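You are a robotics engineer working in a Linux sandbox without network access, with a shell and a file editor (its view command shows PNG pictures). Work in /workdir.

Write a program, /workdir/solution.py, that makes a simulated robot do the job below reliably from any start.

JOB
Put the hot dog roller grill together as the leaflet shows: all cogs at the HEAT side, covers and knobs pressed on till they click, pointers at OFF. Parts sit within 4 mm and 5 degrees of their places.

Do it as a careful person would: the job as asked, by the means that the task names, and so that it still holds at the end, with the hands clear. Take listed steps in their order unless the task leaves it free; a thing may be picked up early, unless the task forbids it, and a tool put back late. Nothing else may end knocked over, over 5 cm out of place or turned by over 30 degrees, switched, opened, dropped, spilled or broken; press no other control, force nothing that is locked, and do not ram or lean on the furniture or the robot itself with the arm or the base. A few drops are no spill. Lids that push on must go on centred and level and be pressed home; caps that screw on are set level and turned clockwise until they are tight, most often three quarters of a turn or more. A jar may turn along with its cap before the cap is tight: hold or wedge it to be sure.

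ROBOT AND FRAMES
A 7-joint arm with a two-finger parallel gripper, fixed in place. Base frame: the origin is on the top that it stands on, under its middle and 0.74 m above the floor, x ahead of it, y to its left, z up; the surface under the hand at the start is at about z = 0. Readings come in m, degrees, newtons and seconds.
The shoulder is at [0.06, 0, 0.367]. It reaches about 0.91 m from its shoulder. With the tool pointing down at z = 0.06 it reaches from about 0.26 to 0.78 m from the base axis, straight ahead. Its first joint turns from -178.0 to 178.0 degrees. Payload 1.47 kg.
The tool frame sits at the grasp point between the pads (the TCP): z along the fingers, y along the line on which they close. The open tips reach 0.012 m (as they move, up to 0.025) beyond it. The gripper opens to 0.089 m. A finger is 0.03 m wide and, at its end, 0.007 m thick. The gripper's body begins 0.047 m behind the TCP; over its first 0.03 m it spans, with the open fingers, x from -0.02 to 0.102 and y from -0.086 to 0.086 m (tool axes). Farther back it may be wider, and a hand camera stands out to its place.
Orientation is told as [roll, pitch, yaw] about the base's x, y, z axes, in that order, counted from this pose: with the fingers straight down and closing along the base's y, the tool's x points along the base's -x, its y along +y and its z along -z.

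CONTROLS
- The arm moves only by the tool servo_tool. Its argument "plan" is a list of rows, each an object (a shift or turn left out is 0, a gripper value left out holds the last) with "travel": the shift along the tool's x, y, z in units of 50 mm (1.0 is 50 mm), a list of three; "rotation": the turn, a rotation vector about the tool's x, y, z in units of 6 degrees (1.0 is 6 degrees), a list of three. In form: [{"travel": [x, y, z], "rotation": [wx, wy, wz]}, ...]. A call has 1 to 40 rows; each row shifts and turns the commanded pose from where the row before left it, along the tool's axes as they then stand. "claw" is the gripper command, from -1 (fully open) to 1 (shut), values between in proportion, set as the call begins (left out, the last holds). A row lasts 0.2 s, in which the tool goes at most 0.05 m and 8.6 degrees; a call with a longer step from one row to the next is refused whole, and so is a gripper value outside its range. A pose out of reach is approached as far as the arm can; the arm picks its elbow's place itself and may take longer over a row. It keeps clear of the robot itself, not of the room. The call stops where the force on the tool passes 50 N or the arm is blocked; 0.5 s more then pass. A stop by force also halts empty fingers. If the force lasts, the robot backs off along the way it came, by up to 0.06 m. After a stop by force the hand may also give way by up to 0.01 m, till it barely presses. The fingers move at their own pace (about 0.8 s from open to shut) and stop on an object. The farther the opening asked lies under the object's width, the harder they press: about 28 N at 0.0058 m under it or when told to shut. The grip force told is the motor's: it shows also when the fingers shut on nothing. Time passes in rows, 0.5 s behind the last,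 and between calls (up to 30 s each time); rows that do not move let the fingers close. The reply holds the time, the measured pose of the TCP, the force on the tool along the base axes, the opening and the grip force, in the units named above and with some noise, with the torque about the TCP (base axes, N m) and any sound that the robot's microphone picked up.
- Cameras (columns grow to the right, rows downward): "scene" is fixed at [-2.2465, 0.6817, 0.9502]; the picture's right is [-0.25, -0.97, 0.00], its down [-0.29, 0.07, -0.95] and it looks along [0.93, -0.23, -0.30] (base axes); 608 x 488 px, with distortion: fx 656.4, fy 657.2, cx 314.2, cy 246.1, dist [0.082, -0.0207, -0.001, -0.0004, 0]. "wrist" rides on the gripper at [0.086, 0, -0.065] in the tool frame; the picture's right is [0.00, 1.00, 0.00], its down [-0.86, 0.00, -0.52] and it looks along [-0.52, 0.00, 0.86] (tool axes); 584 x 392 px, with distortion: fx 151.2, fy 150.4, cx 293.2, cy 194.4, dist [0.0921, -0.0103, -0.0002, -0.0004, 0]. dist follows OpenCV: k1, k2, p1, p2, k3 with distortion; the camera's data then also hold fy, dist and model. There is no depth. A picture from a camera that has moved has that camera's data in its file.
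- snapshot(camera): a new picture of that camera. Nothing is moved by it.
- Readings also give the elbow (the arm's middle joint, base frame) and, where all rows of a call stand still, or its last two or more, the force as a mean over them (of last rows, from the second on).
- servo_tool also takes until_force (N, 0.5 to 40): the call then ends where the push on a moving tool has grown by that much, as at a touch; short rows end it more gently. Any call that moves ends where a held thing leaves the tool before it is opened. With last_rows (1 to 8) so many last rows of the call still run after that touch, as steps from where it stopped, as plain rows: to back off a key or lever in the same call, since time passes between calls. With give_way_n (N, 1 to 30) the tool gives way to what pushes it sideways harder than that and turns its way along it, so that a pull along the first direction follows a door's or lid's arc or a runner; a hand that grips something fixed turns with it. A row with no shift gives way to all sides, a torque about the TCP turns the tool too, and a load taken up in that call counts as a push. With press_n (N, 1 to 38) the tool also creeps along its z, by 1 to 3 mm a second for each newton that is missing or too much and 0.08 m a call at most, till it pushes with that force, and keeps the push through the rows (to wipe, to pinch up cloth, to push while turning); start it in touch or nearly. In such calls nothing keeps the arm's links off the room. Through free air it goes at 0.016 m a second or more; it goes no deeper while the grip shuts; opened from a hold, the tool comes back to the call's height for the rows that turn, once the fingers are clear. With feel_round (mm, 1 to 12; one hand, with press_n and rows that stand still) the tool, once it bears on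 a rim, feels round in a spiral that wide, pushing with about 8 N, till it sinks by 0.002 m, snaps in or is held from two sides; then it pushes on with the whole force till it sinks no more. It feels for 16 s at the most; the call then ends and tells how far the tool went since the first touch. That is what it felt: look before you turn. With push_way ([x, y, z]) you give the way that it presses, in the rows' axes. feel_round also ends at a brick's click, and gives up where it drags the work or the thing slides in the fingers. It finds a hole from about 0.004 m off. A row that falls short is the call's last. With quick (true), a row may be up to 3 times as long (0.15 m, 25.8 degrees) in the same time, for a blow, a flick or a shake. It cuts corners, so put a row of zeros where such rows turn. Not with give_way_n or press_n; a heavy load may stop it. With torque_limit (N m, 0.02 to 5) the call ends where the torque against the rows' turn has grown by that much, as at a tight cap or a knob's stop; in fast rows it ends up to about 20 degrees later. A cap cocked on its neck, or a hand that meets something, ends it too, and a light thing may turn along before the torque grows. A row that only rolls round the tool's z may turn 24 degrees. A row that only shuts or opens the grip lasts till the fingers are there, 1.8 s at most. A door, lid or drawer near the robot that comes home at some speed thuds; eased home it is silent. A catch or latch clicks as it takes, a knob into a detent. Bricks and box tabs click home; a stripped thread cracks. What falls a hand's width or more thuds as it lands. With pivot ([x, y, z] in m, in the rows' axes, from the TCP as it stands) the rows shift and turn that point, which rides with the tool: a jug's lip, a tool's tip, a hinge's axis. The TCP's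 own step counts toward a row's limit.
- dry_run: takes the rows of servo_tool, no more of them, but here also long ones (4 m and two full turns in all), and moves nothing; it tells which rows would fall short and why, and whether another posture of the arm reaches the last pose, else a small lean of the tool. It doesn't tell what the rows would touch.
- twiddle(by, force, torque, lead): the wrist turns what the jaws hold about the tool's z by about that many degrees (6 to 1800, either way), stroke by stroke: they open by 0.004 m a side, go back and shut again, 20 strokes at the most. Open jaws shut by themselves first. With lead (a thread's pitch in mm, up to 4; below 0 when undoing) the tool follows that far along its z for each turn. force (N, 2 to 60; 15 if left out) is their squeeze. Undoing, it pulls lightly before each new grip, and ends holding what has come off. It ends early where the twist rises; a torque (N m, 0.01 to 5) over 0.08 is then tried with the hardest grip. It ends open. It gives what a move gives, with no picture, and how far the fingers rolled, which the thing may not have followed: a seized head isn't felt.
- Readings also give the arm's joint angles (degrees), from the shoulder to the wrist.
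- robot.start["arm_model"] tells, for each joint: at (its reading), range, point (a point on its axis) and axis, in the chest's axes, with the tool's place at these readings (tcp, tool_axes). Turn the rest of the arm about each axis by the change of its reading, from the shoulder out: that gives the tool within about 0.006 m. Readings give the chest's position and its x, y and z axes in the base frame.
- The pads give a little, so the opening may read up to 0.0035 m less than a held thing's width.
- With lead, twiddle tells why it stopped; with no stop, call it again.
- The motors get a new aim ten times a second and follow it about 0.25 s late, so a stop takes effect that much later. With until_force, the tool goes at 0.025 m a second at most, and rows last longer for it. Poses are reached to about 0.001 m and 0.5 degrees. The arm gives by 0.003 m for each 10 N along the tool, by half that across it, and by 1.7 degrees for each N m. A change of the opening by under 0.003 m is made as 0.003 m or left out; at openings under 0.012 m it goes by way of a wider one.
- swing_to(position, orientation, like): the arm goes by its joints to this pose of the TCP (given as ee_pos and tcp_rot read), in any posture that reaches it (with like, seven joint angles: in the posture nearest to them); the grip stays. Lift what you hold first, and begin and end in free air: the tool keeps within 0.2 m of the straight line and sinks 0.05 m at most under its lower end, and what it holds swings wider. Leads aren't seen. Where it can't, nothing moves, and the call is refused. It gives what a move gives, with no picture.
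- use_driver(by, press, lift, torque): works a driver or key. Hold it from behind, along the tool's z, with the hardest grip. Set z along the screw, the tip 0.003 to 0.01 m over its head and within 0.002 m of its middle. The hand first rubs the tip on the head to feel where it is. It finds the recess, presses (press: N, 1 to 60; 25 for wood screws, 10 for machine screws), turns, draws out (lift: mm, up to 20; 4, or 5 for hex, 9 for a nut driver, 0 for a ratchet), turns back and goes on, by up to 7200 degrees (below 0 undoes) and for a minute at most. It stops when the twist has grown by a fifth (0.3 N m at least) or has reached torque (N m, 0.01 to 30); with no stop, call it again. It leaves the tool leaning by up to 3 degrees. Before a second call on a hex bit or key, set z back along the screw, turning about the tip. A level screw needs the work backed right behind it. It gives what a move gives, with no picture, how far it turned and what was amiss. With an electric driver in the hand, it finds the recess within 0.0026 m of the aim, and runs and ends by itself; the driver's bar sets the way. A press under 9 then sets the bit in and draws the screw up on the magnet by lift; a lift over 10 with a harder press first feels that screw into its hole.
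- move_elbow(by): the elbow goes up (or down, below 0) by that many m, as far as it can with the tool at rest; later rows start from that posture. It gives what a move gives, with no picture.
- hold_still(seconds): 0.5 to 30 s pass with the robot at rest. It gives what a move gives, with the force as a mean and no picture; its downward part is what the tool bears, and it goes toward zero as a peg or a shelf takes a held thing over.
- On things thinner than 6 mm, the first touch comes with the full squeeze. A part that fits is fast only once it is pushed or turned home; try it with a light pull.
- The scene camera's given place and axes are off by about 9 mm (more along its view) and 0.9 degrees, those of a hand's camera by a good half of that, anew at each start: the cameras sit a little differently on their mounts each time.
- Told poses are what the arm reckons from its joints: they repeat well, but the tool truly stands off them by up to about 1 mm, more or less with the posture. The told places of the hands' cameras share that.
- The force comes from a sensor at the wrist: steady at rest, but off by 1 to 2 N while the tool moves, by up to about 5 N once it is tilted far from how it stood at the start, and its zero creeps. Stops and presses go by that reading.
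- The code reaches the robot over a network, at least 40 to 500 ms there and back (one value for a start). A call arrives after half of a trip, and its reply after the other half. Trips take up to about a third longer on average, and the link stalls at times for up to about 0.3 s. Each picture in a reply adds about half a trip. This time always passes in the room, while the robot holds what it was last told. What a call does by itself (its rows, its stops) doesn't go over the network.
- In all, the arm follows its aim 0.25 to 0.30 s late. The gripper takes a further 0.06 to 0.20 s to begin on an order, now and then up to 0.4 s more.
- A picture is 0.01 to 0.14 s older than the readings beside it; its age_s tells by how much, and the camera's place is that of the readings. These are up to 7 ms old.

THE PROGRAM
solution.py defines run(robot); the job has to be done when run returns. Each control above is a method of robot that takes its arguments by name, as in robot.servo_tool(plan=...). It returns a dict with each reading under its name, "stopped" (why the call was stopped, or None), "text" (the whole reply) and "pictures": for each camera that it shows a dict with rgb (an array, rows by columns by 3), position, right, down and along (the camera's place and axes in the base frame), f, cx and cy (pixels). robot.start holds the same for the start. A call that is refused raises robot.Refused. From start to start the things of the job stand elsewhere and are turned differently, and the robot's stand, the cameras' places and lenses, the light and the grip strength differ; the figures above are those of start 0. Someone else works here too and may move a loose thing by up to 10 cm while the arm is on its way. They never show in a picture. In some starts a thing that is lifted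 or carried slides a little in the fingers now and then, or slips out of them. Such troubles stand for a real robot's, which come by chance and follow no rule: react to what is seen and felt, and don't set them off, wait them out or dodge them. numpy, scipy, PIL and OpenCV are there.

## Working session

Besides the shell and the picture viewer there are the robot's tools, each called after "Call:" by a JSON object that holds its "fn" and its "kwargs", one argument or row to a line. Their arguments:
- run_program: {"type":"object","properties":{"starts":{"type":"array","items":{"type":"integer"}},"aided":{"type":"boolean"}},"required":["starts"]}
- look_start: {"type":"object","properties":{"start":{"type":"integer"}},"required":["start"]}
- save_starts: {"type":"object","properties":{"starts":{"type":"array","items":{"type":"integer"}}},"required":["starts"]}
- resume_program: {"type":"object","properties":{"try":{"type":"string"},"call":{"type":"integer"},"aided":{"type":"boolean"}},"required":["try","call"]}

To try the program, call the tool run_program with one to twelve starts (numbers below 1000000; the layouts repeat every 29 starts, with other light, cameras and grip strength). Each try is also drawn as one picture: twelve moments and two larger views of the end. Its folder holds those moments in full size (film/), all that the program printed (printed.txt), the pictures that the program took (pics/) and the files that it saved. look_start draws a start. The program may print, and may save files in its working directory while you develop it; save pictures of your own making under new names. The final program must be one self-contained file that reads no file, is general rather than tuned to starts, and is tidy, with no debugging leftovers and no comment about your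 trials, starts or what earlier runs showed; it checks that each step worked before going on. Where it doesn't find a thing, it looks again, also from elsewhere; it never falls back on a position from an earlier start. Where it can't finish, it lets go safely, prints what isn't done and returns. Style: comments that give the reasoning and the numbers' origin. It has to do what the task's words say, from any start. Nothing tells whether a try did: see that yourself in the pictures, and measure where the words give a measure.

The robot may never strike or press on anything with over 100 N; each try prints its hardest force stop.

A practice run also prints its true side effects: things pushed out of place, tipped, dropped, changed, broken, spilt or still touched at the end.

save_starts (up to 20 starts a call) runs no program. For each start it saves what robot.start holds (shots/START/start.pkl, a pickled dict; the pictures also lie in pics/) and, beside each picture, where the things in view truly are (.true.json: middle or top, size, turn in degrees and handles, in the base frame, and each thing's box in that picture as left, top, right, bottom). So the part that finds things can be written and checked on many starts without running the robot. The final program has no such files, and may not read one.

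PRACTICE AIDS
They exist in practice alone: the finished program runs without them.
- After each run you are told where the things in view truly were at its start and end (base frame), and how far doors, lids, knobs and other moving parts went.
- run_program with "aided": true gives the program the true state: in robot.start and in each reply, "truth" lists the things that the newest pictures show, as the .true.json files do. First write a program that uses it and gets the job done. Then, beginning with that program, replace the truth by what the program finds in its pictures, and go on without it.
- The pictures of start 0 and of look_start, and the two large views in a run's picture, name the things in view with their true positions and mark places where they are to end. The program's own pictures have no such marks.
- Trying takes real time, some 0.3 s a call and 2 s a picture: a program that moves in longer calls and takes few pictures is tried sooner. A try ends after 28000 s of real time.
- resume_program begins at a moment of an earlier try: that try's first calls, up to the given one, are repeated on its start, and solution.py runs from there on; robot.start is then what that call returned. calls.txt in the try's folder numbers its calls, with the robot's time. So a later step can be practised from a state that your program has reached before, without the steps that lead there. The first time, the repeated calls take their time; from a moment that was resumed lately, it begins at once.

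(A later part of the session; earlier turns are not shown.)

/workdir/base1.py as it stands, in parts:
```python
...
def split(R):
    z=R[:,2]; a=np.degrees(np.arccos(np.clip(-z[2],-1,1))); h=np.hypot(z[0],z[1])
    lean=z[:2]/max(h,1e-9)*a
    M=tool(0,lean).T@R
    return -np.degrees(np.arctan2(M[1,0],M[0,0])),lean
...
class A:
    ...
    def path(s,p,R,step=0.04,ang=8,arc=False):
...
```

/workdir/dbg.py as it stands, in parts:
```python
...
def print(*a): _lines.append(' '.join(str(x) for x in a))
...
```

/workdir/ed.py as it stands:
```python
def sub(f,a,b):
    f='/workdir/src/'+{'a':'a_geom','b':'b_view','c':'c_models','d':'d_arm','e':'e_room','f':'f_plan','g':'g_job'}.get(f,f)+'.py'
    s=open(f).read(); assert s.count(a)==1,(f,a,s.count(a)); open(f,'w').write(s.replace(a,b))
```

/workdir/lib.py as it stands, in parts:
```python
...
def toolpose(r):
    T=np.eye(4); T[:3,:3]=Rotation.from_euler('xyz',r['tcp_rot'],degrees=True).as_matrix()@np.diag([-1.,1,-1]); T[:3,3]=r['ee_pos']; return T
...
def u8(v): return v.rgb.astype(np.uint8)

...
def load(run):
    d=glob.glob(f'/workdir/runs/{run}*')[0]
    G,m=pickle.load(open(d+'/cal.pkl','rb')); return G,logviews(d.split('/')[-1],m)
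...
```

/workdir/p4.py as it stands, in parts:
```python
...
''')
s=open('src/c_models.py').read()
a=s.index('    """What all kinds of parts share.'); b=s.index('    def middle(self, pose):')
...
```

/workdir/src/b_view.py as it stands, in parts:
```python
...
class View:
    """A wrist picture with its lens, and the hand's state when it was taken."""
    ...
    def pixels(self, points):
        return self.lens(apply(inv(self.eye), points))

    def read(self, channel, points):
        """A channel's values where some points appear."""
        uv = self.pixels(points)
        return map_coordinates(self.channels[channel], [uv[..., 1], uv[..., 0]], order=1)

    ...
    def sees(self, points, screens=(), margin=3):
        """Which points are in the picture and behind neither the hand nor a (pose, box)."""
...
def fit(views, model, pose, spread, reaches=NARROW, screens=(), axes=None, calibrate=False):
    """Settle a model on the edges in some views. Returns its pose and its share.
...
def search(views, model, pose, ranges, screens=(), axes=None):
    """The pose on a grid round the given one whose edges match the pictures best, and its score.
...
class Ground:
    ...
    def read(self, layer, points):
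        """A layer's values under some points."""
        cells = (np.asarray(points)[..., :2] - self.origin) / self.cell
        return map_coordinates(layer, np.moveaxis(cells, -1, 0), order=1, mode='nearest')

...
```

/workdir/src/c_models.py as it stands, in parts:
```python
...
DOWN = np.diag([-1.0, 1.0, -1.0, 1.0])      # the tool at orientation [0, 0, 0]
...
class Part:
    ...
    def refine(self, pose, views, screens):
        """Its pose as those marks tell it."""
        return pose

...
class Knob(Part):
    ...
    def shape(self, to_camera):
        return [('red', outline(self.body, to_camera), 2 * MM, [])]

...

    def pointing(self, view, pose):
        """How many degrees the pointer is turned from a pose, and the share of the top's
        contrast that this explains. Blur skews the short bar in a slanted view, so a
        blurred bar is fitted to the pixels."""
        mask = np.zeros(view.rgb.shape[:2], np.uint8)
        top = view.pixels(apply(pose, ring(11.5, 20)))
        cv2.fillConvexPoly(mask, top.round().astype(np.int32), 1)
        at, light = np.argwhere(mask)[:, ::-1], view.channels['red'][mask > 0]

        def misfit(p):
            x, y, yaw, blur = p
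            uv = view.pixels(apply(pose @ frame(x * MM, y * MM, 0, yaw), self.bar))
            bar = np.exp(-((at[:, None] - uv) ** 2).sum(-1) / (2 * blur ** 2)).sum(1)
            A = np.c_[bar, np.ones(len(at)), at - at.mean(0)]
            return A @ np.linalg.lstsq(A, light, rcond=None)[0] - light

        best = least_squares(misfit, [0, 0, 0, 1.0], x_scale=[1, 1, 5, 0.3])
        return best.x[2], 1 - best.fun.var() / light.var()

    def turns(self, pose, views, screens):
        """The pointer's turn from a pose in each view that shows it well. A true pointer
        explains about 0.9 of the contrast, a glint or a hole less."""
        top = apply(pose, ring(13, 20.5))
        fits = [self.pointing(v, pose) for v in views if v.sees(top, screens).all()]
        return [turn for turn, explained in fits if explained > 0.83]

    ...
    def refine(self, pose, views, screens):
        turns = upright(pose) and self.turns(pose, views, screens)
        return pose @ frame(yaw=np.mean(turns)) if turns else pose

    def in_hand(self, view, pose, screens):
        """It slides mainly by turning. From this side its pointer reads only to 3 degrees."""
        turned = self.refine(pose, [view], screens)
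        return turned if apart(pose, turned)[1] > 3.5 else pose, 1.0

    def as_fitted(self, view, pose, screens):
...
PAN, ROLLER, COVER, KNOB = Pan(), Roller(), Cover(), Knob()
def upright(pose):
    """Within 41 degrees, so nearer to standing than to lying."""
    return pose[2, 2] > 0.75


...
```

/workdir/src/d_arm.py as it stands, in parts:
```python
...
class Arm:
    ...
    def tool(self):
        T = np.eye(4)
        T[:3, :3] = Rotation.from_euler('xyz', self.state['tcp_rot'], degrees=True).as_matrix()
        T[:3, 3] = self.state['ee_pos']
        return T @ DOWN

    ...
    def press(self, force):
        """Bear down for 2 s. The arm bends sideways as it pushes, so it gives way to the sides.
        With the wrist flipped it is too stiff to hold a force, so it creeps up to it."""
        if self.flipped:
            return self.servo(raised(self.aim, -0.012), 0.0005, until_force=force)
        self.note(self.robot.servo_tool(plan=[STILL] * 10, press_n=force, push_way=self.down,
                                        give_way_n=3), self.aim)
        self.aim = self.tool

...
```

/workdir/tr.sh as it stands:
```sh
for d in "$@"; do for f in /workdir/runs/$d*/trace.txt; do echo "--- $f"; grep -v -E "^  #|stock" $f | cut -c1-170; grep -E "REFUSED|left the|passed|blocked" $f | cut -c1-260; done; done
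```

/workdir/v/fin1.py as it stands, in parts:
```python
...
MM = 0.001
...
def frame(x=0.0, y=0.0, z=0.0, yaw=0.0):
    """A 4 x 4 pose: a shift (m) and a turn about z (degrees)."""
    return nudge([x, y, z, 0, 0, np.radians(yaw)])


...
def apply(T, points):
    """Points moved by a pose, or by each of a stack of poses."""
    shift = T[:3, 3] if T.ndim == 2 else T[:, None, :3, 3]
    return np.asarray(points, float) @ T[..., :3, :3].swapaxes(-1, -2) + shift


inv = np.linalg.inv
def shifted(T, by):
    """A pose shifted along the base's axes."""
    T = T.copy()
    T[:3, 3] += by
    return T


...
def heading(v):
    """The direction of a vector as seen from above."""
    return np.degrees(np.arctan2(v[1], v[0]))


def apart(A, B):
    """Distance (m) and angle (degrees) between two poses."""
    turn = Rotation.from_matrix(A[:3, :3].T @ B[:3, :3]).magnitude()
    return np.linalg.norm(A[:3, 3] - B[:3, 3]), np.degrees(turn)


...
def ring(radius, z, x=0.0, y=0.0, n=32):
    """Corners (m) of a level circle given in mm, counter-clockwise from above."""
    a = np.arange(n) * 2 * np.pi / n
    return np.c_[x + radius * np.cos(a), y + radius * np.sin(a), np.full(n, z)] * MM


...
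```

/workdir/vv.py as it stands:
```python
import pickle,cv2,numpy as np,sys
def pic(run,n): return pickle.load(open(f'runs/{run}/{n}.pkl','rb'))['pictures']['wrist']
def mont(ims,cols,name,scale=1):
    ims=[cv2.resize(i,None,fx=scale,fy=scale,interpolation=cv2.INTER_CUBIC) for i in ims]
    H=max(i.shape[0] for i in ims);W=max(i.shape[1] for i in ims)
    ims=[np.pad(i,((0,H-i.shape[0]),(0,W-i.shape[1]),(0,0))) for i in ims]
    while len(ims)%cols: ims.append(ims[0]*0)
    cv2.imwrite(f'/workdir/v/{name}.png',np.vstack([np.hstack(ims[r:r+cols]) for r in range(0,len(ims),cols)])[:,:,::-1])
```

```bash
cd /workdir && cat > t54.py <<'EOF'
import glob,re
rows=[]
for f in sorted(glob.glob('runs/04[0-9]*/trace.txt')+glob.glob('runs/05*/trace.txt')):
    for l in open(f):
        if re.search(r'plan=10 press=\d\d',l) or re.search(r'plan=2[45] until=(14|20|26|18|34) ',l):
            q=[int(x) for x in re.search(r'q\[([^\]]*)\]',l).group(1).split()]
            p=[float(x) for x in re.search(r't\d+ \[([^\]]*)\]',l).group(1).split()]
            F=[float(x) for x in re.search(r'F\[([^\]]*)\]',l).group(1).split()]
            r=((p[0]-60)**2+p[1]**2)**.5
            rows.append((round(r),q,re.search(r'(press|until)=\d+',l).group(0),F[2],'passed' in l,'snap' in l,f[5:17]))
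for r in sorted(rows):
    if r[0]<275 and r[2][0]=='p' or r[4]: print(*r)
print(len(rows))
import collections
print(collections.Counter((r[2],r[5]) for r in rows if r[2][0]=='u'))
EOF
python3 t54.py | cut -c1-110 | tail -90
```

```text
112 [50, 44, -76, 164, -118, -41, 92] press=20 20.1 False True 044_start125
112 [51, 44, -77, 164, -118, -41, 92] press=14 12.3 False False 044_start125
120 [70, 32, -73, 167, -117, -33, 111] press=14 13.8 False True 046_start186
121 [69, 31, -73, 167, -117, -33, 114] press=14 14.0 False True 046_start178
141 [68, 26, -86, 171, -115, -22, 50] press=14 11.6 False True 046_start150
147 [89, 21, -70, 167, -120, -23, 120] press=14 11.0 False True 046_start151
147 [90, 21, -70, 166, -122, -23, 122] press=14 13.0 False False 044_start151
147 [90, 21, -69, 166, -121, -23, 121] press=20 24.9 False True 044_start151
148 [75, 13, -89, 176, -104, -14, 107] press=14 27.1 False True 046_start164
151 [27, 28, -76, 167, -113, -29, 104] press=14 16.0 False True 044_start151
159 [80, 29, -77, 165, -115, -32, 118] press=14 13.5 False True 046_start158
161 [50, 15, -77, 173, -106, -15, 23] press=14 1.6 True False 046_start136
161 [50, 15, -77, 173, -106, -15, 23] press=20 1.1 True False 046_start136
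161 [50, 15, -77, 173, -106, -15, 23] press=26 1.1 True False 046_start136
163 [19, 14, -75, 172, -107, -15, -12] press=26 2.5 True False 046_start153
163 [22, 16, -77, 172, -108, -16, -10] press=14 3.4 True False 046_start153
164 [20, 15, -76, 172, -108, -15, -10] press=20 1.1 True False 046_start153
164 [23, 14, -76, 172, -105, -15, 51] press=20 3.5 True False 046_start167
164 [23, 15, -76, 172, -106, -15, 52] press=26 4.9 True False 046_start167
164 [23, 15, -76, 172, -105, -15, 51] press=14 4.0 True False 046_start167
171 [-2, 17, -75, 170, -107, -18, 32] press=14 26.3 False True 046_start146
198 [3, -4, -5, 176, 26, 16, -155] press=14 12.8 False True 051_start228
205 [37, -3, 2, 176, 0, 13, -2] press=14 15.0 False True 046_start162
208 [-69, -3, 15, 176, 28, 12, 25] press=14 16.3 False True 052_start231
208 [-51, -3, -11, 174, 30, 16, -152] press=14 8.6 False True 050_start206
208 [56, -3, 7, 176, 31, 11, 31] press=14 15.7 False True 051_start219
209 [-50, -2, -4, 176, 29, 11, 30] press=14 22.0 False True 052_start231
209 [59, -3, 4, 176, 31, 11, 31] press=14 10.3 False True 052_start248
215 [8, -8, 2, 175, -2, 18, -7] press=18 19.5 False True 052_start255
215 [22, -1, 15, 175, -32, 10, -36] press=14 29.8 False True 050_start218
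215 [40, -2, -3, 175, -32, 11, -36] press=14 15.3 False True 052_start247
225 [-7, -1, 7, 177, 0, 4, -54] press=14 19.7 False True 050_start213
227 [2, 1, 8, 176, -2, 3, -33] press=14 0.3 True False 052_start255
227 [3, 0, 7, 176, -3, 4, -32] press=20 3.1 True False 052_start255
227 [4, 0, 7, 176, -2, 4, -33] press=26 8.2 True False 052_start255
227 [5, 0, 6, 176, 2, 4, -35] press=14 19.1 False True 051_start226
232 [-70, 0, 7, 175, 2, 5, 56] press=14 14.2 False True 052_start253
233 [-72, 0, 8, 176, -3, 4, 60] press=14 22.8 False True 050_start224
234 [57, 0, 3, 175, -3, 4, 60] press=14 10.9 False True 051_start244
236 [-52, 0, 0, 175, -1, 4, -29] press=14 12.9 False True 051_start237
242 [55, 1, 3, 174, -2, 5, 66] press=14 14.6 False True 042_start178
246 [51, 1, 3, 173, -1, 5, 30] press=14 11.6 False True 052_start251
248 [-1, -16, 0, 174, 0, 22, -1] press=20 19.5 False True 044_start125
249 [-1, -16, 0, 173, 0, 23, -1] press=14 13.2 False False 044_start125
249 [-1, -16, 1, 173, 0, 23, -1] press=20 19.4 False True 050_start212
250 [-2, -16, 1, 173, 0, 23, -1] press=14 12.7 False False 050_start212
250 [-1, -16, 0, 173, 0, 23, -1] press=14 10.1 False True 042_start125
254 [-5, 3, 0, 171, 1, 6, -46] press=14 13.3 False True 050_start205
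255 [-15, -15, 0, 172, 0, 23, -21] press=26 24.5 False True 046_start171
256 [-15, -15, 1, 172, -1, 23, -20] press=20 21.0 False False 046_start171
256 [-15, -15, 1, 172, 0, 24, -21] press=14 13.2 False False 046_start171
258 [-3, -14, 0, 171, 0, 23, 3] press=20 18.4 False True 042_start178
258 [-3, -14, 0, 171, 0, 24, 4] press=14 10.9 False False 042_start178
259 [-2, -13, 0, 170, 0, 24, 3] press=26 29.3 False True 046_start178
259 [-2, -13, 0, 170, 0, 25, 3] press=14 13.1 False False 046_start178
259 [-2, -13, 0, 170, 0, 26, 3] press=20 18.1 False False 046_start178
260 [-1, -14, 0, 171, 0, 23, 0] press=14 13.4 False False 051_start244
260 [-1, -14, 0, 171, 0, 23, 0] press=26 25.4 False True 051_start244
261 [-1, -14, 0, 171, 0, 23, 0] press=20 18.7 False False 051_start244
261 [3, 3, 0, 170, 0, 6, 55] press=14 15.5 False True 050_start214
261 [29, -13, 1, 171, 1, 22, -22] press=20 18.8 False True 052_start252
261 [30, -13, 0, 171, 0, 22, -22] press=26 25.0 False True 046_start136
262 [-1, -13, 0, 170, 0, 24, 1] press=14 9.9 False False 046_start186
262 [-1, -13, 0, 170, 0, 24, 1] press=20 18.2 False True 046_start186
262 [29, -13, 1, 171, 1, 22, -23] press=14 13.0 False False 052_start252
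262 [30, -13, 0, 171, 0, 23, -22] press=14 13.3 False False 046_start136
262 [30, -13, 0, 171, 0, 23, -22] press=20 20.0 False False 046_start136
263 [-1, -11, 1, 168, 0, 26, 1] press=20 22.5 False True 042_start186
264 [-1, -12, 1, 168, 0, 26, 1] press=14 8.5 False False 042_start186
266 [-21, -12, -1, 170, -1, 23, -24] press=20 19.2 False False 046_start146
266 [-21, -12, -1, 170, 0, 22, -25] press=26 25.9 False True 046_start146
266 [-21, -12, 0, 170, -1, 23, -24] press=14 12.9 False False 046_start146
266 [-21, -12, 0, 170, -1, 23, -24] press=26 25.2 False True 051_start233
267 [-21, -12, 0, 169, -1, 24, -24] press=14 13.2 False False 051_start233
267 [-21, -12, 0, 169, -1, 24, -24] press=20 17.7 False False 051_start233
393
Counter()
```

```bash
cd /workdir && grep -h -E "until=(14|20|26|18|34) " runs/05*/trace.txt | cut -c1-230 | sed 's/M\[[^]]*\]//' | head -30; sh tr.sh 052_start231 | sed -n '/== control knob 9/,/== control knob 10/p' | head -40;  sh tr.sh 052_start247 | sed -n '/== control knob 10/,$p' | head -40
```

```text
  #386 servo plan=26 until=14 t759 [164.7 -40.3 86.3] [-0.1 -16.9 -179.7] F[-0.3 0.2 3.6]  g29.6 q[51 44 -77 165 -119 -41 92] stopped in row 9: TOUCH 
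  #387 servo plan=26 until=20 t762 [164.9 -40.0 85.2] [-0.1 -17.0 -179.7] F[-0.6 1.0 1.9]  g29.6 q[51 44 -77 165 -118 -41 92] stopped in row 15: TOUCH {'heard': 'snap'}
  #419 servo plan=26 until=14 t865 [195.1 146.8 84.7] [-0.1 0.1 -13.2] F[0.0 -0.6 2.3]  g29.5 q[101 21 -70 162 -118 -22 -15] stopped in row 7: TOUCH 
  #420 servo plan=26 until=20 t868 [195.0 146.0 83.7] [-0.1 0.1 -13.2] F[0.0 -0.7 1.2]  g29.5 q[100 21 -69 162 -118 -22 -15] stopped in row 11: TOUCH {'heard': 'snap'}
  #370 servo plan=26 until=14 t766 [191.9 134.6 78.4] [0.1 0.0 -72.8] F[1.3 0.0 -6.0]  g30.7 q[95 18 -68 165 -115 -18 38] stopped in row 7: TOUCH {'heard': 'snap'}
  #512 servo plan=26 until=14 t910 [257.8 47.9 80.9] [0.0 0.0 -105.4] F[0.2 0.3 2.2]  g30.7 q[71 27 -74 163 -108 -27 34] stopped in row 7: TOUCH 
  #513 servo plan=26 until=20 t912 [257.8 48.2 80.0] [0.0 0.0 -105.4] F[0.1 0.1 1.1]  g30.7 q[70 26 -73 163 -108 -27 34] stopped in row 11: TOUCH {'heard': 'snap'}
  #382 servo plan=26 until=14 t722 [374.2 -110.9 84.0] [0.2 20.2 132.1] F[-0.3 0.4 1.3]  g29.7 q[-85 21 58 156 -108 24 121] stopped in row 8: TOUCH 
  #383 servo plan=26 until=20 t726 [373.9 -110.5 82.8] [0.5 20.5 132.2] F[1.2 -0.7 -2.1]  g29.7 q[-85 21 58 156 -108 25 122] stopped in row 14: TOUCH {'heard': 'snap'}
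  #365 servo plan=26 until=14 t632 [156.7 -143.7 79.2] [-0.1 0.0 178.7] F[-0.9 0.2 3.3]  g31.2 q[1 19 -78 169 -109 -20 36] stopped in row 5: TOUCH 
  #366 servo plan=26 until=20 t635 [156.3 -143.2 78.0] [-0.1 0.0 178.6] F[-0.5 0.0 1.0]  g31.2 q[0 18 -76 169 -108 -19 35] stopped in row 9: TOUCH {'heard': 'snap'}
  #376 servo plan=26 until=14 t642 [199.8 -13.6 78.5] [0.2 -6.2 -132.1] F[-0.1 -1.1 -3.9]  g30.4 q[67 25 -85 171 -114 -21 50] stopped in row 7: TOUCH {'heard': 'snap'}
  #349 servo plan=26 until=14 t612 [172.1 96.6 80.1] [0.0 -6.0 -158.2] F[0.1 -0.2 3.0]  g30.0 q[90 21 -70 166 -121 -23 121] stopped in row 7: TOUCH 
  #350 servo plan=26 until=20 t615 [171.8 96.2 78.9] [-0.1 -6.0 -158.2] F[0.2 0.5 0.4]  g30.0 q[90 21 -70 166 -120 -23 120] stopped in row 11: TOUCH {'heard': 'snap'}
  #397 servo plan=26 until=14 t697 [188.3 -74.2 77.7] [-0.1 -0.1 156.6] F[0.4 1.0 1.3]  g31.5 q[30 13 -85 175 -109 -13 78] stopped in row 5: TOUCH {'heard': 'snap'}
  #337 servo plan=26 until=14 t642 [196.7 -89.8 78.2] [-0.1 -0.1 -116.2] F[-2.0 -0.8 -6.0]  g31.3 q[24 16 -79 171 -110 -17 -8] stopped in row 5: TOUCH {'heard': 'snap'}
  #407 servo plan=26 until=14 t918 [173.9 35.4 80.1] [0.0 -12.1 -176.6] F[0.1 -0.1 -2.9]  g30.8 q[70 32 -74 167 -117 -33 111] stopped in row 9: TOUCH {'heard': 'snap'}
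  #378 servo plan=26 until=14 t656 [258.0 48.0 81.2] [-0.2 0.1 -105.6] F[0.2 0.2 2.3]  g30.7 q[70 27 -74 163 -108 -27 34] stopped in row 7: TOUCH 
  #379 servo plan=26 until=20 t659 [257.8 48.3 79.8] [-0.2 0.2 -105.6] F[0.4 -0.1 0.8]  g30.7 q[69 26 -73 163 -108 -27 34] stopped in row 13: TOUCH {'heard': 'snap'}
  #401 servo plan=26 until=14 t680 [193.1 146.9 77.7] [0.1 -0.2 -17.8] F[1.7 0.3 -4.4]  g30.9 q[97 20 -66 163 -114 -20 -15] stopped in row 7: TOUCH {'heard': 'snap'}
  #420 servo plan=26 until=14 t751 [192.3 134.9 80.0] [-0.1 0.0 -2.8] F[0.6 -1.3 -3.2]  g30.8 q[96 18 -68 164 -118 -19 -29] stopped in row 7: TOUCH {'heard': 'snap'}
  #452 servo plan=26 until=14 t819 [219.9 -12.2 78.2] [0.0 0.2 -118.0] F[0.5 -0.6 1.0]  g30.8 q[52 14 -79 172 -110 -15 22] stopped in row 7: TOUCH {'heard': 'snap'}
  #448 servo plan=26 until=14 t786 [201.4 -83.5 81.7] [0.2 0.1 -178.2] F[-0.1 -0.3 3.7]  g30.7 q[32 17 -83 171 -110 -18 58] stopped in row 5: TOUCH 
  #449 servo plan=26 until=20 t788 [201.2 -83.3 80.7] [0.1 0.1 -178.2] F[0.6 0.2 1.8]  g30.7 q[30 17 -82 171 -110 -18 57] stopped in row 7: TOUCH {'heard': 'snap'}
== control knob 9
  refind [0.8 1.4 0. ] -0.9 1.0 0.95 TRUE[0.1 -0.4 0.0] yaw-2.7 tilt0
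  plan fit [0.67 -96.61 0.03 -94.42 0.46 -5.98] [0.21 -57.87 0.08 48.36 -3.99 4.48]
  refind [0.2 0.1 0. ] 7.1 1.0 0.91 TRUE[-0.2 -0.5 0.0] yaw-5.9 tilt0
  grip [-0. -0.  0.] [-0.8  0.  -7.2] 1.0 TRUE[0.1 -0.1 -0.7] yaw-6.6 tilt0
  route [(0.67, -97, 84), (0.25, -87, 84), (0.24, -78, 84), (0.24, -78, 137), (0.21, -58, 137)]
  grip [-0.  0.  0.] [-0.  0. -0.] 1.0 TRUE[0.5 -0.5 -0.8] yaw-6.9 tilt0
  local grill [-0.1 -0.1  1.4] 0.08 1.0 103
  touch at [-0.5 -0.   5.3] 0.2
  local grill [-0.5  0.1  1.1] 0.08 0.95 140
    fitted 0.96 [-1.6]
  RESULT control knob True [ 0.  -0.1 -0. ] -6.2 TRUE[0.0 0.6 -0.4] yaw-6.8 tilt0
== control knob 9
  refind [-0.1 -0.2 -0. ] 0.9 1.0 0.98 TRUE[0.1 0.4 -1.5] yaw-1.6 tilt0
  plan park [0.21 -57.86 0.08 46.81 -4.11 4.37] [0.30 -85.09 0.03 9.91 -5.91 1.03]
  refind [-0.1  0.  -0. ] 3.6 1.0 0.98 TRUE[0.2 0.4 -1.5] yaw-1.9 tilt0
  grip [-0. -0. -0.] [ 0. -0.  0.] 1.0 TRUE[0.9 -0.2 0.9] yaw0.7 tilt0
  route [(0.21, -58, 146), (0.25, -78, 146), (0.3, -85, 146), (0.3, -85, 146)]
== control knob 9
  refind [-0.2  0.2  0. ] 3.7 1.0 0.94 TRUE[-0.0 -0.4 0.0] yaw-3.7 tilt0
  plan fit [0.30 -85.19 0.03 19.74 -5.65 2.03] [0.21 -57.87 0.08 48.36 -3.99 4.48]
  refind [-0.2  0.2  0. ] 5.7 1.0 0.93 TRUE[0.1 -0.6 0.0] yaw-5.8 tilt0
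  grip [-0.  0.  0.] [-0. -0.  0.] 1.0 TRUE[1.3 0.3 0.2] yaw-0.4 tilt0
  route [(0.3, -85, 66), (0.25, -85, 66), (0.25, -82, 66), (0.25, -82, 146), (0.21, -58, 146)]
  grip [-0.  0.  0.] [ 0.  0. -0.] 1.0 TRUE[1.0 -0.5 -0.7] yaw-0.7 tilt0
  local grill [-0.  -0.3  1.3] 0.06 1.0 97
  touch at [-0.5  0.   4.8] 0.3
  local grill [-0.2 -0.1  0.9] 0.06 0.96 136
    fitted 0.98 [-1.6]
  RESULT control knob True [ 0.  -0.1  0. ] -1.1 TRUE[0.1 -0.4 -0.4] yaw-0.8 tilt0
== control knob 10
== control knob 10
  refind [ 0.1 -1.1 20. ] 109.0 1.0 0.95 TRUE[-0.7 -0.8 0.0] yaw-2.5 tilt0
  plan fit [0.26 -59.92 0.03 126.42 3.56 4.83] [0.22 41.77 0.08 -63.29 -2.70 -5.36]
  refind [-0.5 -1.   0. ] 3.9 1.0 0.86 TRUE[-0.1 0.2 0.0] yaw-3.5 tilt0
  grip [-0.  0. -0.] [0.5 0.  4.4] 1.0 TRUE[0.2 0.3 0.2] yaw4.6 tilt0
  route [(0.26, -60, 175), (0.34, -45, 210)]
  route [(0.34, -45, 210), (0.25, -23, 210), (0.22, 42, 210), (0.22, 42, 210)]
  grip [-0.  0.  0.] [-0.5 -0.  -5. ] 1.0 TRUE[0.5 0.6 4.0] yaw-0.2 tilt8
  local grill [-0.1 -0.   1.3] -0.06 1.0 105
  touch at [ 1.1 -0.1 10.3] 0.1
  grip [0. 0. 0.] [-0.6  0.  -5.8] 1.0 TRUE[0.4 0.0 3.9] yaw-5.8 tilt7
  local grill [0.  0.  1.5] -0.04 1.0 102
  touch at [ 0.4 -0.8  3.2] 0.3
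  local grill [0.2 0.1 1. ] -0.01 1.0 136
    fitted 0.98 [1.4]
  RESULT control knob True [ 0.  -0.1  0. ] -7.6 TRUE[0.5 -0.1 -0.4] yaw-6.1 tilt0
== control knob 10
  refind [-0.4 -0.2  0. ] -0.2 1.0 0.98 TRUE[0.8 0.4 -1.4] yaw1.7 tilt0
  plan park [0.22 41.74 0.08 -62.61 -2.76 -5.33] [0.30 80.25 0.03 -29.75 -5.21 -2.98]
  refind [0.3 0.2 0. ] -1.7 1.0 0.96 TRUE[0.5 0.2 -1.4] yaw1.4 tilt0
  grip [0. 0. 0.] [0. 0. 0.] 1.0 TRUE[0.2 0.5 1.3] yaw0.1 tilt0
  route [(0.22, 42, 144), (0.25, 61, 144), (0.3, 80, 144), (0.3, 80, 144)]
== control knob 10
  refind [-0.   0.4  0. ] -3.1 1.0 0.94 TRUE[-0.1 0.1 0.0] yaw3.1 tilt0
  plan fit [0.30 80.24 0.03 -26.36 -5.38 -2.66] [0.22 41.77 0.08 -63.29 -2.70 -5.36]
  refind [-0.1 -0.3  0. ] -5.7 1.0 0.89 TRUE[-0.0 0.4 0.0] yaw4.1 tilt0
  grip [-0.  0. -0.] [ 0. -0.  0.] 1.0 TRUE[0.6 0.4 -0.1] yaw-0.5 tilt0
  route [(0.3, 80, 66), (0.28, 72, 66), (0.28, 72, 142), (0.25, 61, 142), (0.22, 42, 142)]
  grip [ 0. -0. -0.] [ 0. -0.  0.] 1.0 TRUE[0.4 0.7 0.2] yaw-0.2 tilt0
  local grill [-0.1  0.1  1.4] -0.05 1.0 102
  touch at [ 0.2  0.2 -0.5] 0.2
  local grill [0.4 0.1 1.1] -0.04 1.0 138
    fitted 0.96 [1.7]
  RESULT control knob True [-0.  -0.1 -0. ] -1.1 TRUE[0.5 -0.1 -0.4] yaw-0.1 tilt0
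FINAL ok 1/0 0/0 1/0 1/0 1/0 1/0 1/0 0/0 1/0 0/0
cpu 157.096143752
  #264 servo plan=7 t501 [494.2 -192.2 49.5] [0.1 0.0 85.4] F[0.4 0.4 0.0] M[-0.05 0.06 -0.01] g0.0 q[-22 32 -2 126 2 22 69] stopped in row 7: the held thing left the tool 
```

```bash
cd /workdir && cat > t55.py <<'EOF'
from lib import *
# collect knob views: in hand and others, with truth
out=[]
for d in sorted(glob.glob('runs/04[2-9]_*')+glob.glob('runs/05*')):
    if not os.path.exists(d+'/cal.pkl'): continue
    G,m=pickle.load(open(d+'/cal.pkl','rb')); L=pickle.load(open(d+'/log.pkl','rb')); last=L[0][2]
    for i,(n,k,o) in enumerate(L):
        if isinstance(o,dict) and 'ee_pos' in o: last=o
        if n=='snapshot' and o.get('truth'):
            T=toolpose(last)
            for t in o['truth']:
                if t['name']=='control knob' and np.linalg.norm((np.array(t['centre'])-T[:3,3])[:2])<0.06 and T[2,3]-t['centre'][2]<0.14:
                    out.append((d[5:],i,o['pictures']['wrist'],T,last['finger_gap'],m,t))
pickle.dump(out,open('v/knobs.pkl','wb')); print(len(out))
EOF
python3 t55.py; cat > t56.py <<'EOF'
from lib import *
D=pickle.load(open('v/knobs.pkl','rb')); rows=[]; ims=[]
for run,i,pic,T,gap,m,t in D:
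    if abs(gap-0.03)>0.003 or np.linalg.norm(np.array(t['centre'])-T[:3,3])>0.04: continue
    v=View(pic,T,gap,m); p=frame(*t['centre'],t['yaw']+90)@frame(z=-0.01)
    if not upright(p) or t['tilt']>20: continue
    seen=v.sees(apply(p,ring(13,20.5))).all()
    a,e=KNOB.pointing(v,p); rel=heading((inv(T@DOWN)@p)[:,0])
    rows.append((run,i,round(rel),round(a,1),round(e,2),seen,t['tilt'],round(T[2,3],2)))
    if abs(a)>3.5 and seen and e>0.83 and len(ims)<24:
        c=v.pixels(apply(p,[0,0,0.02])).round().astype(int)
        im=cv2.resize(u8(v)[c[1]-30:c[1]+30,c[0]-30:c[0]+30],None,fx=4,fy=4,interpolation=cv2.INTER_CUBIC); cv2.putText(im,f'{a:.1f} {e:.2f} t{t["tilt"]}',(5,20),0,0.6,(0,255,255)); ims.append(im)
R=np.array([r[2:] for r in rows],float)
ok=(R[:,3]>0)&(R[:,2]>0.83)
print(len(R),ok.sum(),'sd',R[ok,1].std(),'>3.5:',(abs(R[ok,1])>3.5).sum())
for lo in range(-180,180,30):
    k=ok&(R[:,0]>=lo)&(R[:,0]<lo+30); print(lo,((R[:,0]>=lo)&(R[:,0]<lo+30)).sum(),k.sum(),np.sort(R[k,1]))
ims+=[0*ims[0]]*(-len(ims)%6)
cv2.imwrite('v/a.png',np.vstack([np.hstack(ims[k:k+6]) for k in range(0,len(ims),6)])[...,::-1])
EOF
python3 t56.py
```

```text
707
261 199 sd 0.8585941471366054 >3.5: 2
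-180 55 47 [-0.8 -0.7 -0.7 -0.7 -0.6 -0.6 -0.6 -0.6 -0.6 -0.5 -0.5 -0.5 -0.4 -0.4
 -0.4 -0.4 -0.4 -0.3 -0.3 -0.3 -0.3 -0.3 -0.2 -0.2 -0.2 -0.1 -0.1 -0.1
 -0.1 -0.1 -0.   0.   0.1  0.2  0.2  0.2  0.2  0.3  0.3  0.3  0.3  0.4
  0.5  0.5  0.8  0.9  1. ]
-150 22 15 [-1.  -1.  -0.6 -0.5 -0.5 -0.3 -0.3 -0.2 -0.1 -0.   0.4  0.5  0.5  0.5
  0.6]
-120 0 0 []
-90 11 5 [-0.8  0.1  1.1  1.2  2.1]
-60 5 5 [0.3 0.3 0.6 1.3 1.5]
-30 9 8 [0.  0.1 0.4 0.4 0.5 0.7 1.  1.1]
0 15 14 [-0.7 -0.6 -0.4 -0.4 -0.4 -0.3 -0.2 -0.1 -0.1 -0.   0.1  0.3  0.3  0.5]
30 2 0 []
60 13 7 [-4.9 -4.6 -3.5 -1.7 -1.2 -0.6  0.2]
90 8 7 [0.6 0.6 0.9 1.5 1.9 2.2 2.3]
120 10 6 [-1.  -0.5  1.   1.2  1.6  2.1]
150 94 73 [-1.3 -1.1 -1.  -0.8 -0.8 -0.7 -0.7 -0.7 -0.6 -0.6 -0.6 -0.6 -0.6 -0.6
 -0.6 -0.5 -0.4 -0.4 -0.4 -0.4 -0.4 -0.3 -0.3 -0.2 -0.2 -0.1 -0.1 -0.1
 -0.1 -0.1 -0.1  0.   0.   0.  -0.   0.1  0.1  0.1  0.1  0.1  0.2  0.2
  0.2  0.2  0.2  0.2  0.3  0.3  0.4  0.4  0.4  0.5  0.5  0.5  0.5  0.6
  0.6  0.6  0.6  0.6  0.6  0.7  0.7  0.7  0.8  0.8  0.9  0.9  0.9  0.9
  0.9  0.9  1. ]
```

View /workdir/v/a.png

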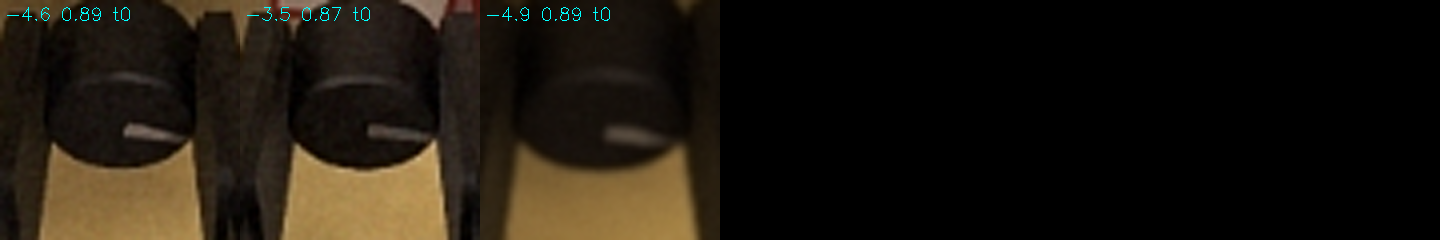

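```bash
cd /workdir && cat > t57.py <<'EOF'
from lib import *
D=pickle.load(open('v/knobs.pkl','rb')); rng=np.random.default_rng(0)
def pointing(view,pose,ch,R,it,shape=False):
    if shape: pose=fit([view],KNOB.shape,pose,(2,0.3,2,0,0,0),axes=view.tool)[0]
    p=np.array([0,0,0,1.0])
    for _ in range(it):
        mask = np.zeros(view.rgb.shape[:2], np.uint8)
        top = view.pixels(apply(pose, ring(R, 20,*p[:2])))
        cv2.fillConvexPoly(mask, (top*16).round().astype(np.int32), 1,shift=4)
        at, light = np.argwhere(mask)[:, ::-1], view.rgb[...,ch][mask > 0]
        def misfit(p):
            x, y, yaw, blur = p
            uv = view.pixels(apply(pose @ frame(x * MM, y * MM, 0, yaw), KNOB.bar))
            bar = np.exp(-((at[:, None] - uv) ** 2).sum(-1) / (2 * blur ** 2)).sum(1)
            A = np.c_[bar, np.ones(len(at)), at - at.mean(0)]
            return A @ np.linalg.lstsq(A, light, rcond=None)[0] - light
        best = least_squares(misfit, p, x_scale=[1, 1, 5, 0.3]); p=best.x
    return p[2], 1 - best.fun.var() / light.var()
VAR={'cur':(0,11.5,1),'it2':(0,11.5,2),'r10.5':(0,10.5,1),'r10.5x2':(0,10.5,2),'r10x3':(0,10,3),'b11x2':(2,11,2),'sh':(0,11,2,True)}
mode=sys.argv[1]
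res=collections.defaultdict(list)
for run,i,pic,T,gap,m,t in D:
    held=abs(gap-0.03)<0.003 and np.linalg.norm(np.array(t['centre'])-T[:3,3])<0.04
    if held!=(mode=='held'): continue
    v=View(pic,T,gap,m); p=frame(*t['centre'],t['yaw']+90)@frame(z=-0.01)
    if t['tilt']>20 or not v.sees(apply(p,ring(13,20.5))).all(): continue
    rel=heading((inv(T@DOWN)@p)[:,0]); a=rng.uniform(-4,4)
    q=shifted(p,T[:3,:3]@(rng.normal(0,1,3)*([1,0.3,1] if held else [0.3,.3,.3])*MM))@frame(yaw=a)
    for k,args in VAR.items():
        y,e=pointing(v,q,*args); res[k].append((y+a,e,abs(np.sin(np.radians(rel)))>0.7))
for k,R in res.items():
    R=np.array(R); out=[k]
    for side in (0,1):
        r=R[R[:,2]==side]; ok=r[:,1]>0.83; out.append(f'| n {len(r)} ok {ok.sum()} sd {r[ok,0].std():.2f} max {abs(r[ok,0]).max():.1f} >2: {(abs(r[ok,0])>2).sum()} med expl {np.median(r[:,1]):.2f}')
    print(mode,*out)
EOF
python3 t57.py held > v/o0.txt & python3 t57.py free > v/o1.txt; wait; cat v/o0.txt v/o1.txt
```

```text
held cur | n 168 ok 138 sd 0.50 max 1.4 >2: 0 med expl 0.93 | n 41 ok 30 sd 1.88 max 5.8 >2: 6 med expl 0.90
held it2 | n 168 ok 161 sd 0.48 max 1.4 >2: 0 med expl 0.94 | n 41 ok 27 sd 1.66 max 5.2 >2: 4 med expl 0.87
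held r10.5 | n 168 ok 159 sd 0.53 max 1.7 >2: 0 med expl 0.95 | n 41 ok 34 sd 1.81 max 5.3 >2: 6 med expl 0.94
held r10.5x2 | n 168 ok 165 sd 0.49 max 1.5 >2: 0 med expl 0.95 | n 41 ok 34 sd 1.69 max 5.2 >2: 7 med expl 0.94
held r10x3 | n 168 ok 166 sd 0.52 max 1.4 >2: 0 med expl 0.96 | n 41 ok 35 sd 99.58 max 597.3 >2: 6 med expl nan
held b11x2 | n 168 ok 156 sd 0.58 max 3.0 >2: 1 med expl 0.93 | n 41 ok 29 sd 1.41 max 3.1 >2: 5 med expl 0.92
held sh | n 168 ok 164 sd 0.48 max 1.4 >2: 0 med expl 0.95 | n 41 ok 34 sd 1.84 max 5.7 >2: 7 med expl 0.93
free cur | n 344 ok 343 sd 0.72 max 2.2 >2: 2 med expl 0.99 | n 83 ok 83 sd 0.83 max 2.3 >2: 1 med expl 0.99
free it2 | n 344 ok 343 sd 0.68 max 2.8 >2: 1 med expl 0.99 | n 83 ok 83 sd 0.79 max 2.3 >2: 1 med expl 0.99
free r10.5 | n 344 ok 343 sd 0.79 max 2.6 >2: 4 med expl 0.99 | n 83 ok 83 sd 0.94 max 2.8 >2: 2 med expl 0.99
free r10.5x2 | n 344 ok 343 sd 0.77 max 2.9 >2: 5 med expl 0.99 | n 83 ok 83 sd 0.86 max 2.4 >2: 1 med expl 0.99
free r10x3 | n 344 ok 344 sd 1.61 max 26.1 >2: 5 med expl 0.99 | n 83 ok 83 sd 0.93 max 2.6 >2: 1 med expl 0.99
free b11x2 | n 344 ok 343 sd 0.78 max 3.6 >2: 6 med expl 0.98 | n 83 ok 83 sd 0.87 max 2.4 >2: 2 med expl 0.98
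free sh | n 344 ok 344 sd 0.73 max 3.0 >2: 3 med expl 0.99 | n 83 ok 83 sd 0.82 max 2.4 >2: 1 med expl 0.99/workdir/t57.py:15: RuntimeWarning: Mean of empty slice.
  A = np.c_[bar, np.ones(len(at)), at - at.mean(0)]
numpy/_core/_methods.py:136: RuntimeWarning: invalid value encountered in divide
  ret = um.true_divide(
/workdir/t57.py:18: RuntimeWarning: Degrees of freedom <= 0 for slice
  return p[2], 1 - best.fun.var() / light.var()
numpy/_core/_methods.py:180: RuntimeWarning: invalid value encountered in divide
  arrmean = um.true_divide(arrmean, div, out=arrmean,
numpy/_core/_methods.py:214: RuntimeWarning: invalid value encountered in scalar divide
  ret = ret.dtype.type(ret / rcount)
numpy/_core/_methods.py:214: RuntimeWarning: invalid value encountered in divide
  ret = ret.dtype.type(ret / rcount)
```

```bash
cd /workdir && cat > p8.py <<'EOF'
from ed import sub
s=open('src/c_models.py').read()
a=s.index('    def pointing(self, view, pose):'); b=s.index('    def turns(self, pose')
s=s[:a]+'''    def pointing(self, view, pose):
        """How many degrees the pointer is turned from a pose, and the part of the top's
        contrast that this explains. Blur skews the short bar in a slanted view, so a
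        blurred bar is fitted to the pixels; the second time to those of the top as found."""
        def misfit(p, at, light):
            x, y, yaw, blur = p
            uv = view.pixels(apply(pose @ frame(x * MM, y * MM, 0, yaw), self.bar))
            bar = np.exp(-((at[:, None] - uv) ** 2).sum(-1) / (2 * blur ** 2)).sum(1)
            A = np.c_[bar, np.ones(len(at)), at - at.mean(0)]
            return A @ np.linalg.lstsq(A, light, rcond=None)[0] - light

        p = np.array([0, 0, 0, 1.0])
        for _ in range(2):
            top = view.pixels(apply(pose, ring(11, 20, *p[:2].clip(-2, 2))))
            mask = np.zeros(view.rgb.shape[:2], np.uint8)
            cv2.fillConvexPoly(mask, top.round().astype(np.int32), 1)
            at, light = np.argwhere(mask)[:, ::-1], view.channels['red'][mask > 0]
            p = least_squares(misfit, p, x_scale=[1, 1, 5, 0.3], args=(at, light)).x
        return p[2], 1 - misfit(p, at, light).var() / light.var()

'''+s[b:]
open('src/c_models.py','w').write(s)
sub('c','''        """It slides mainly by turning. From this side its pointer reads only to 3 degrees."""
        turned = self.refine(pose, [view], screens)
        return turned if apart(pose, turned)[1] > 3.5 else pose, 1.0
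''','''        """It slides mainly by turning. In this slanted view the pointer reads to 1.5 degrees if
        it runs toward or away from the camera, but only to 8 if it lies across."""
        turned = self.refine(pose, [view], screens)
        doubt = 8 if abs(pose[:3, 0] @ view.tool[:3, 1]) > 0.7 else 1.5
        return turned if apart(pose, turned)[1] > doubt else pose, 1.0
''')
sub('c','''explains about 0.9 of the contrast, a glint or a hole less."""''','''explains over 0.9 of the contrast, a glint or a hole less."""''')
sub('d','''        With the wrist flipped it is too stiff to hold a force, so it creeps up to it."""
        if self.flipped:
''','''        With the wrist flipped or nearly straight it is too stiff to hold a force without
        overshooting, so it creeps up to it."""
        if self.flipped or abs(self.state['joint angles'][5]) < 13:
''')
EOF
python3 p8.py && sh build.sh && sed -i 's/^VAR=.*/VAR={"new":()}/; s/y,e=pointing(v,q,\*args)/y,e=KNOB.pointing(v,q)/' t57.py && (python3 t57.py held & python3 t57.py free; wait)
```

```text
free new | n 344 ok 343 sd 0.72 max 2.8 >2: 3 med expl 0.99 | n 83 ok 83 sd 0.84 max 2.5 >2: 1 med expl 0.99
held new | n 168 ok 161 sd 0.48 max 1.4 >2: 0 med expl 0.95 | n 41 ok 31 sd 1.84 max 6.1 >2: 6 med expl 0.93
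```

```bash
cd /workdir && ls && cat build.sh final.sh sm.sh && wc -l src/*.py
```

```text
__pycache__
ba0.py
base0.py
base1.py
build.sh
cal2.pkl
cal2b.pkl
dbg.py
dr.py
dr2.py
e1.py
e10.py
e11.py
e12.py
e13.py
e14.py
e15.py
e16.py
e2.py
e3.py
e4.py
e5.py
e6.py
e7.py
e8.py
e9.py
ed.py
ex.sh
final.sh
geo.py
h2.npy
inj.py
k0.py
kin0.py
lib.py
m2.py
meas.py
old_arm.py
p1.py
p2.py
p3.py
p4.py
p5.py
p6.py
p7.py
p8.py
pics
pp.sh
replay.py
runs
shots
sm.sh
solution.py
src
src_v1
src_v2
src_v3
src_v4
src_v5
src_v6
src_v7
src_v8
src_v9
start0
t1.py
t10.py
t11.py
t12.py
t13.py
t14.py
t15.py
t16.py
t17.py
t18.py
t19.py
t2.py
t20.py
t21.py
t22.py
t23.py
t24.py
t25.py
t26.py
t27.py
t28.py
t29.py
t3.py
t30.py
t31.py
t32.py
t33.py
t34.py
t35.py
t36.py
t37.py
t38.py
t39.py
t4.py
t40.py
t41.py
t42.py
t43.py
t44.py
t45.py
t46.py
t47.py
t48.py
t49.py
t5.py
t50.py
t51.py
t52.py
t53.py
t54.py
t55.py
t56.py
t57.py
t6.py
t7.py
t8.py
t9.py
tab.py
tp.py
tr.sh
tw.py
tw2.py
tw3.py
v
vv.py
cd /workdir; cat src/[a-y]_*.py dbg.py > solution.py; python3 -m py_compile solution.py
cd /workdir; cat src/[a-y]_*.py | grep -v '# DEV$' > ${1:-solution.py}; python3 -m py_compile ${1:-solution.py}
# short summary of runs
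for d in "$@"; do for f in /workdir/runs/$d*/trace.txt; do echo "--- $(basename $(dirname $f))"; grep -E "^==|Trouble|DROP|FINAL|Not done|felt|plan (park|drag)|RESULT.*False False|REFUSED" $f | awk '/^==/{p=$NF;next}{print "["p"] "$0}' | sed 's/Trouble with the //' | cut -c1-210 | uniq -c | sed 's/^ *1 //'; done; done
   136 src/a_geom.py
   350 src/b_view.py
   484 src/c_models.py
   221 src/d_arm.py
   197 src/e_room.py
   397 src/f_plan.py
   564 src/g_job.py
  2349 total
```

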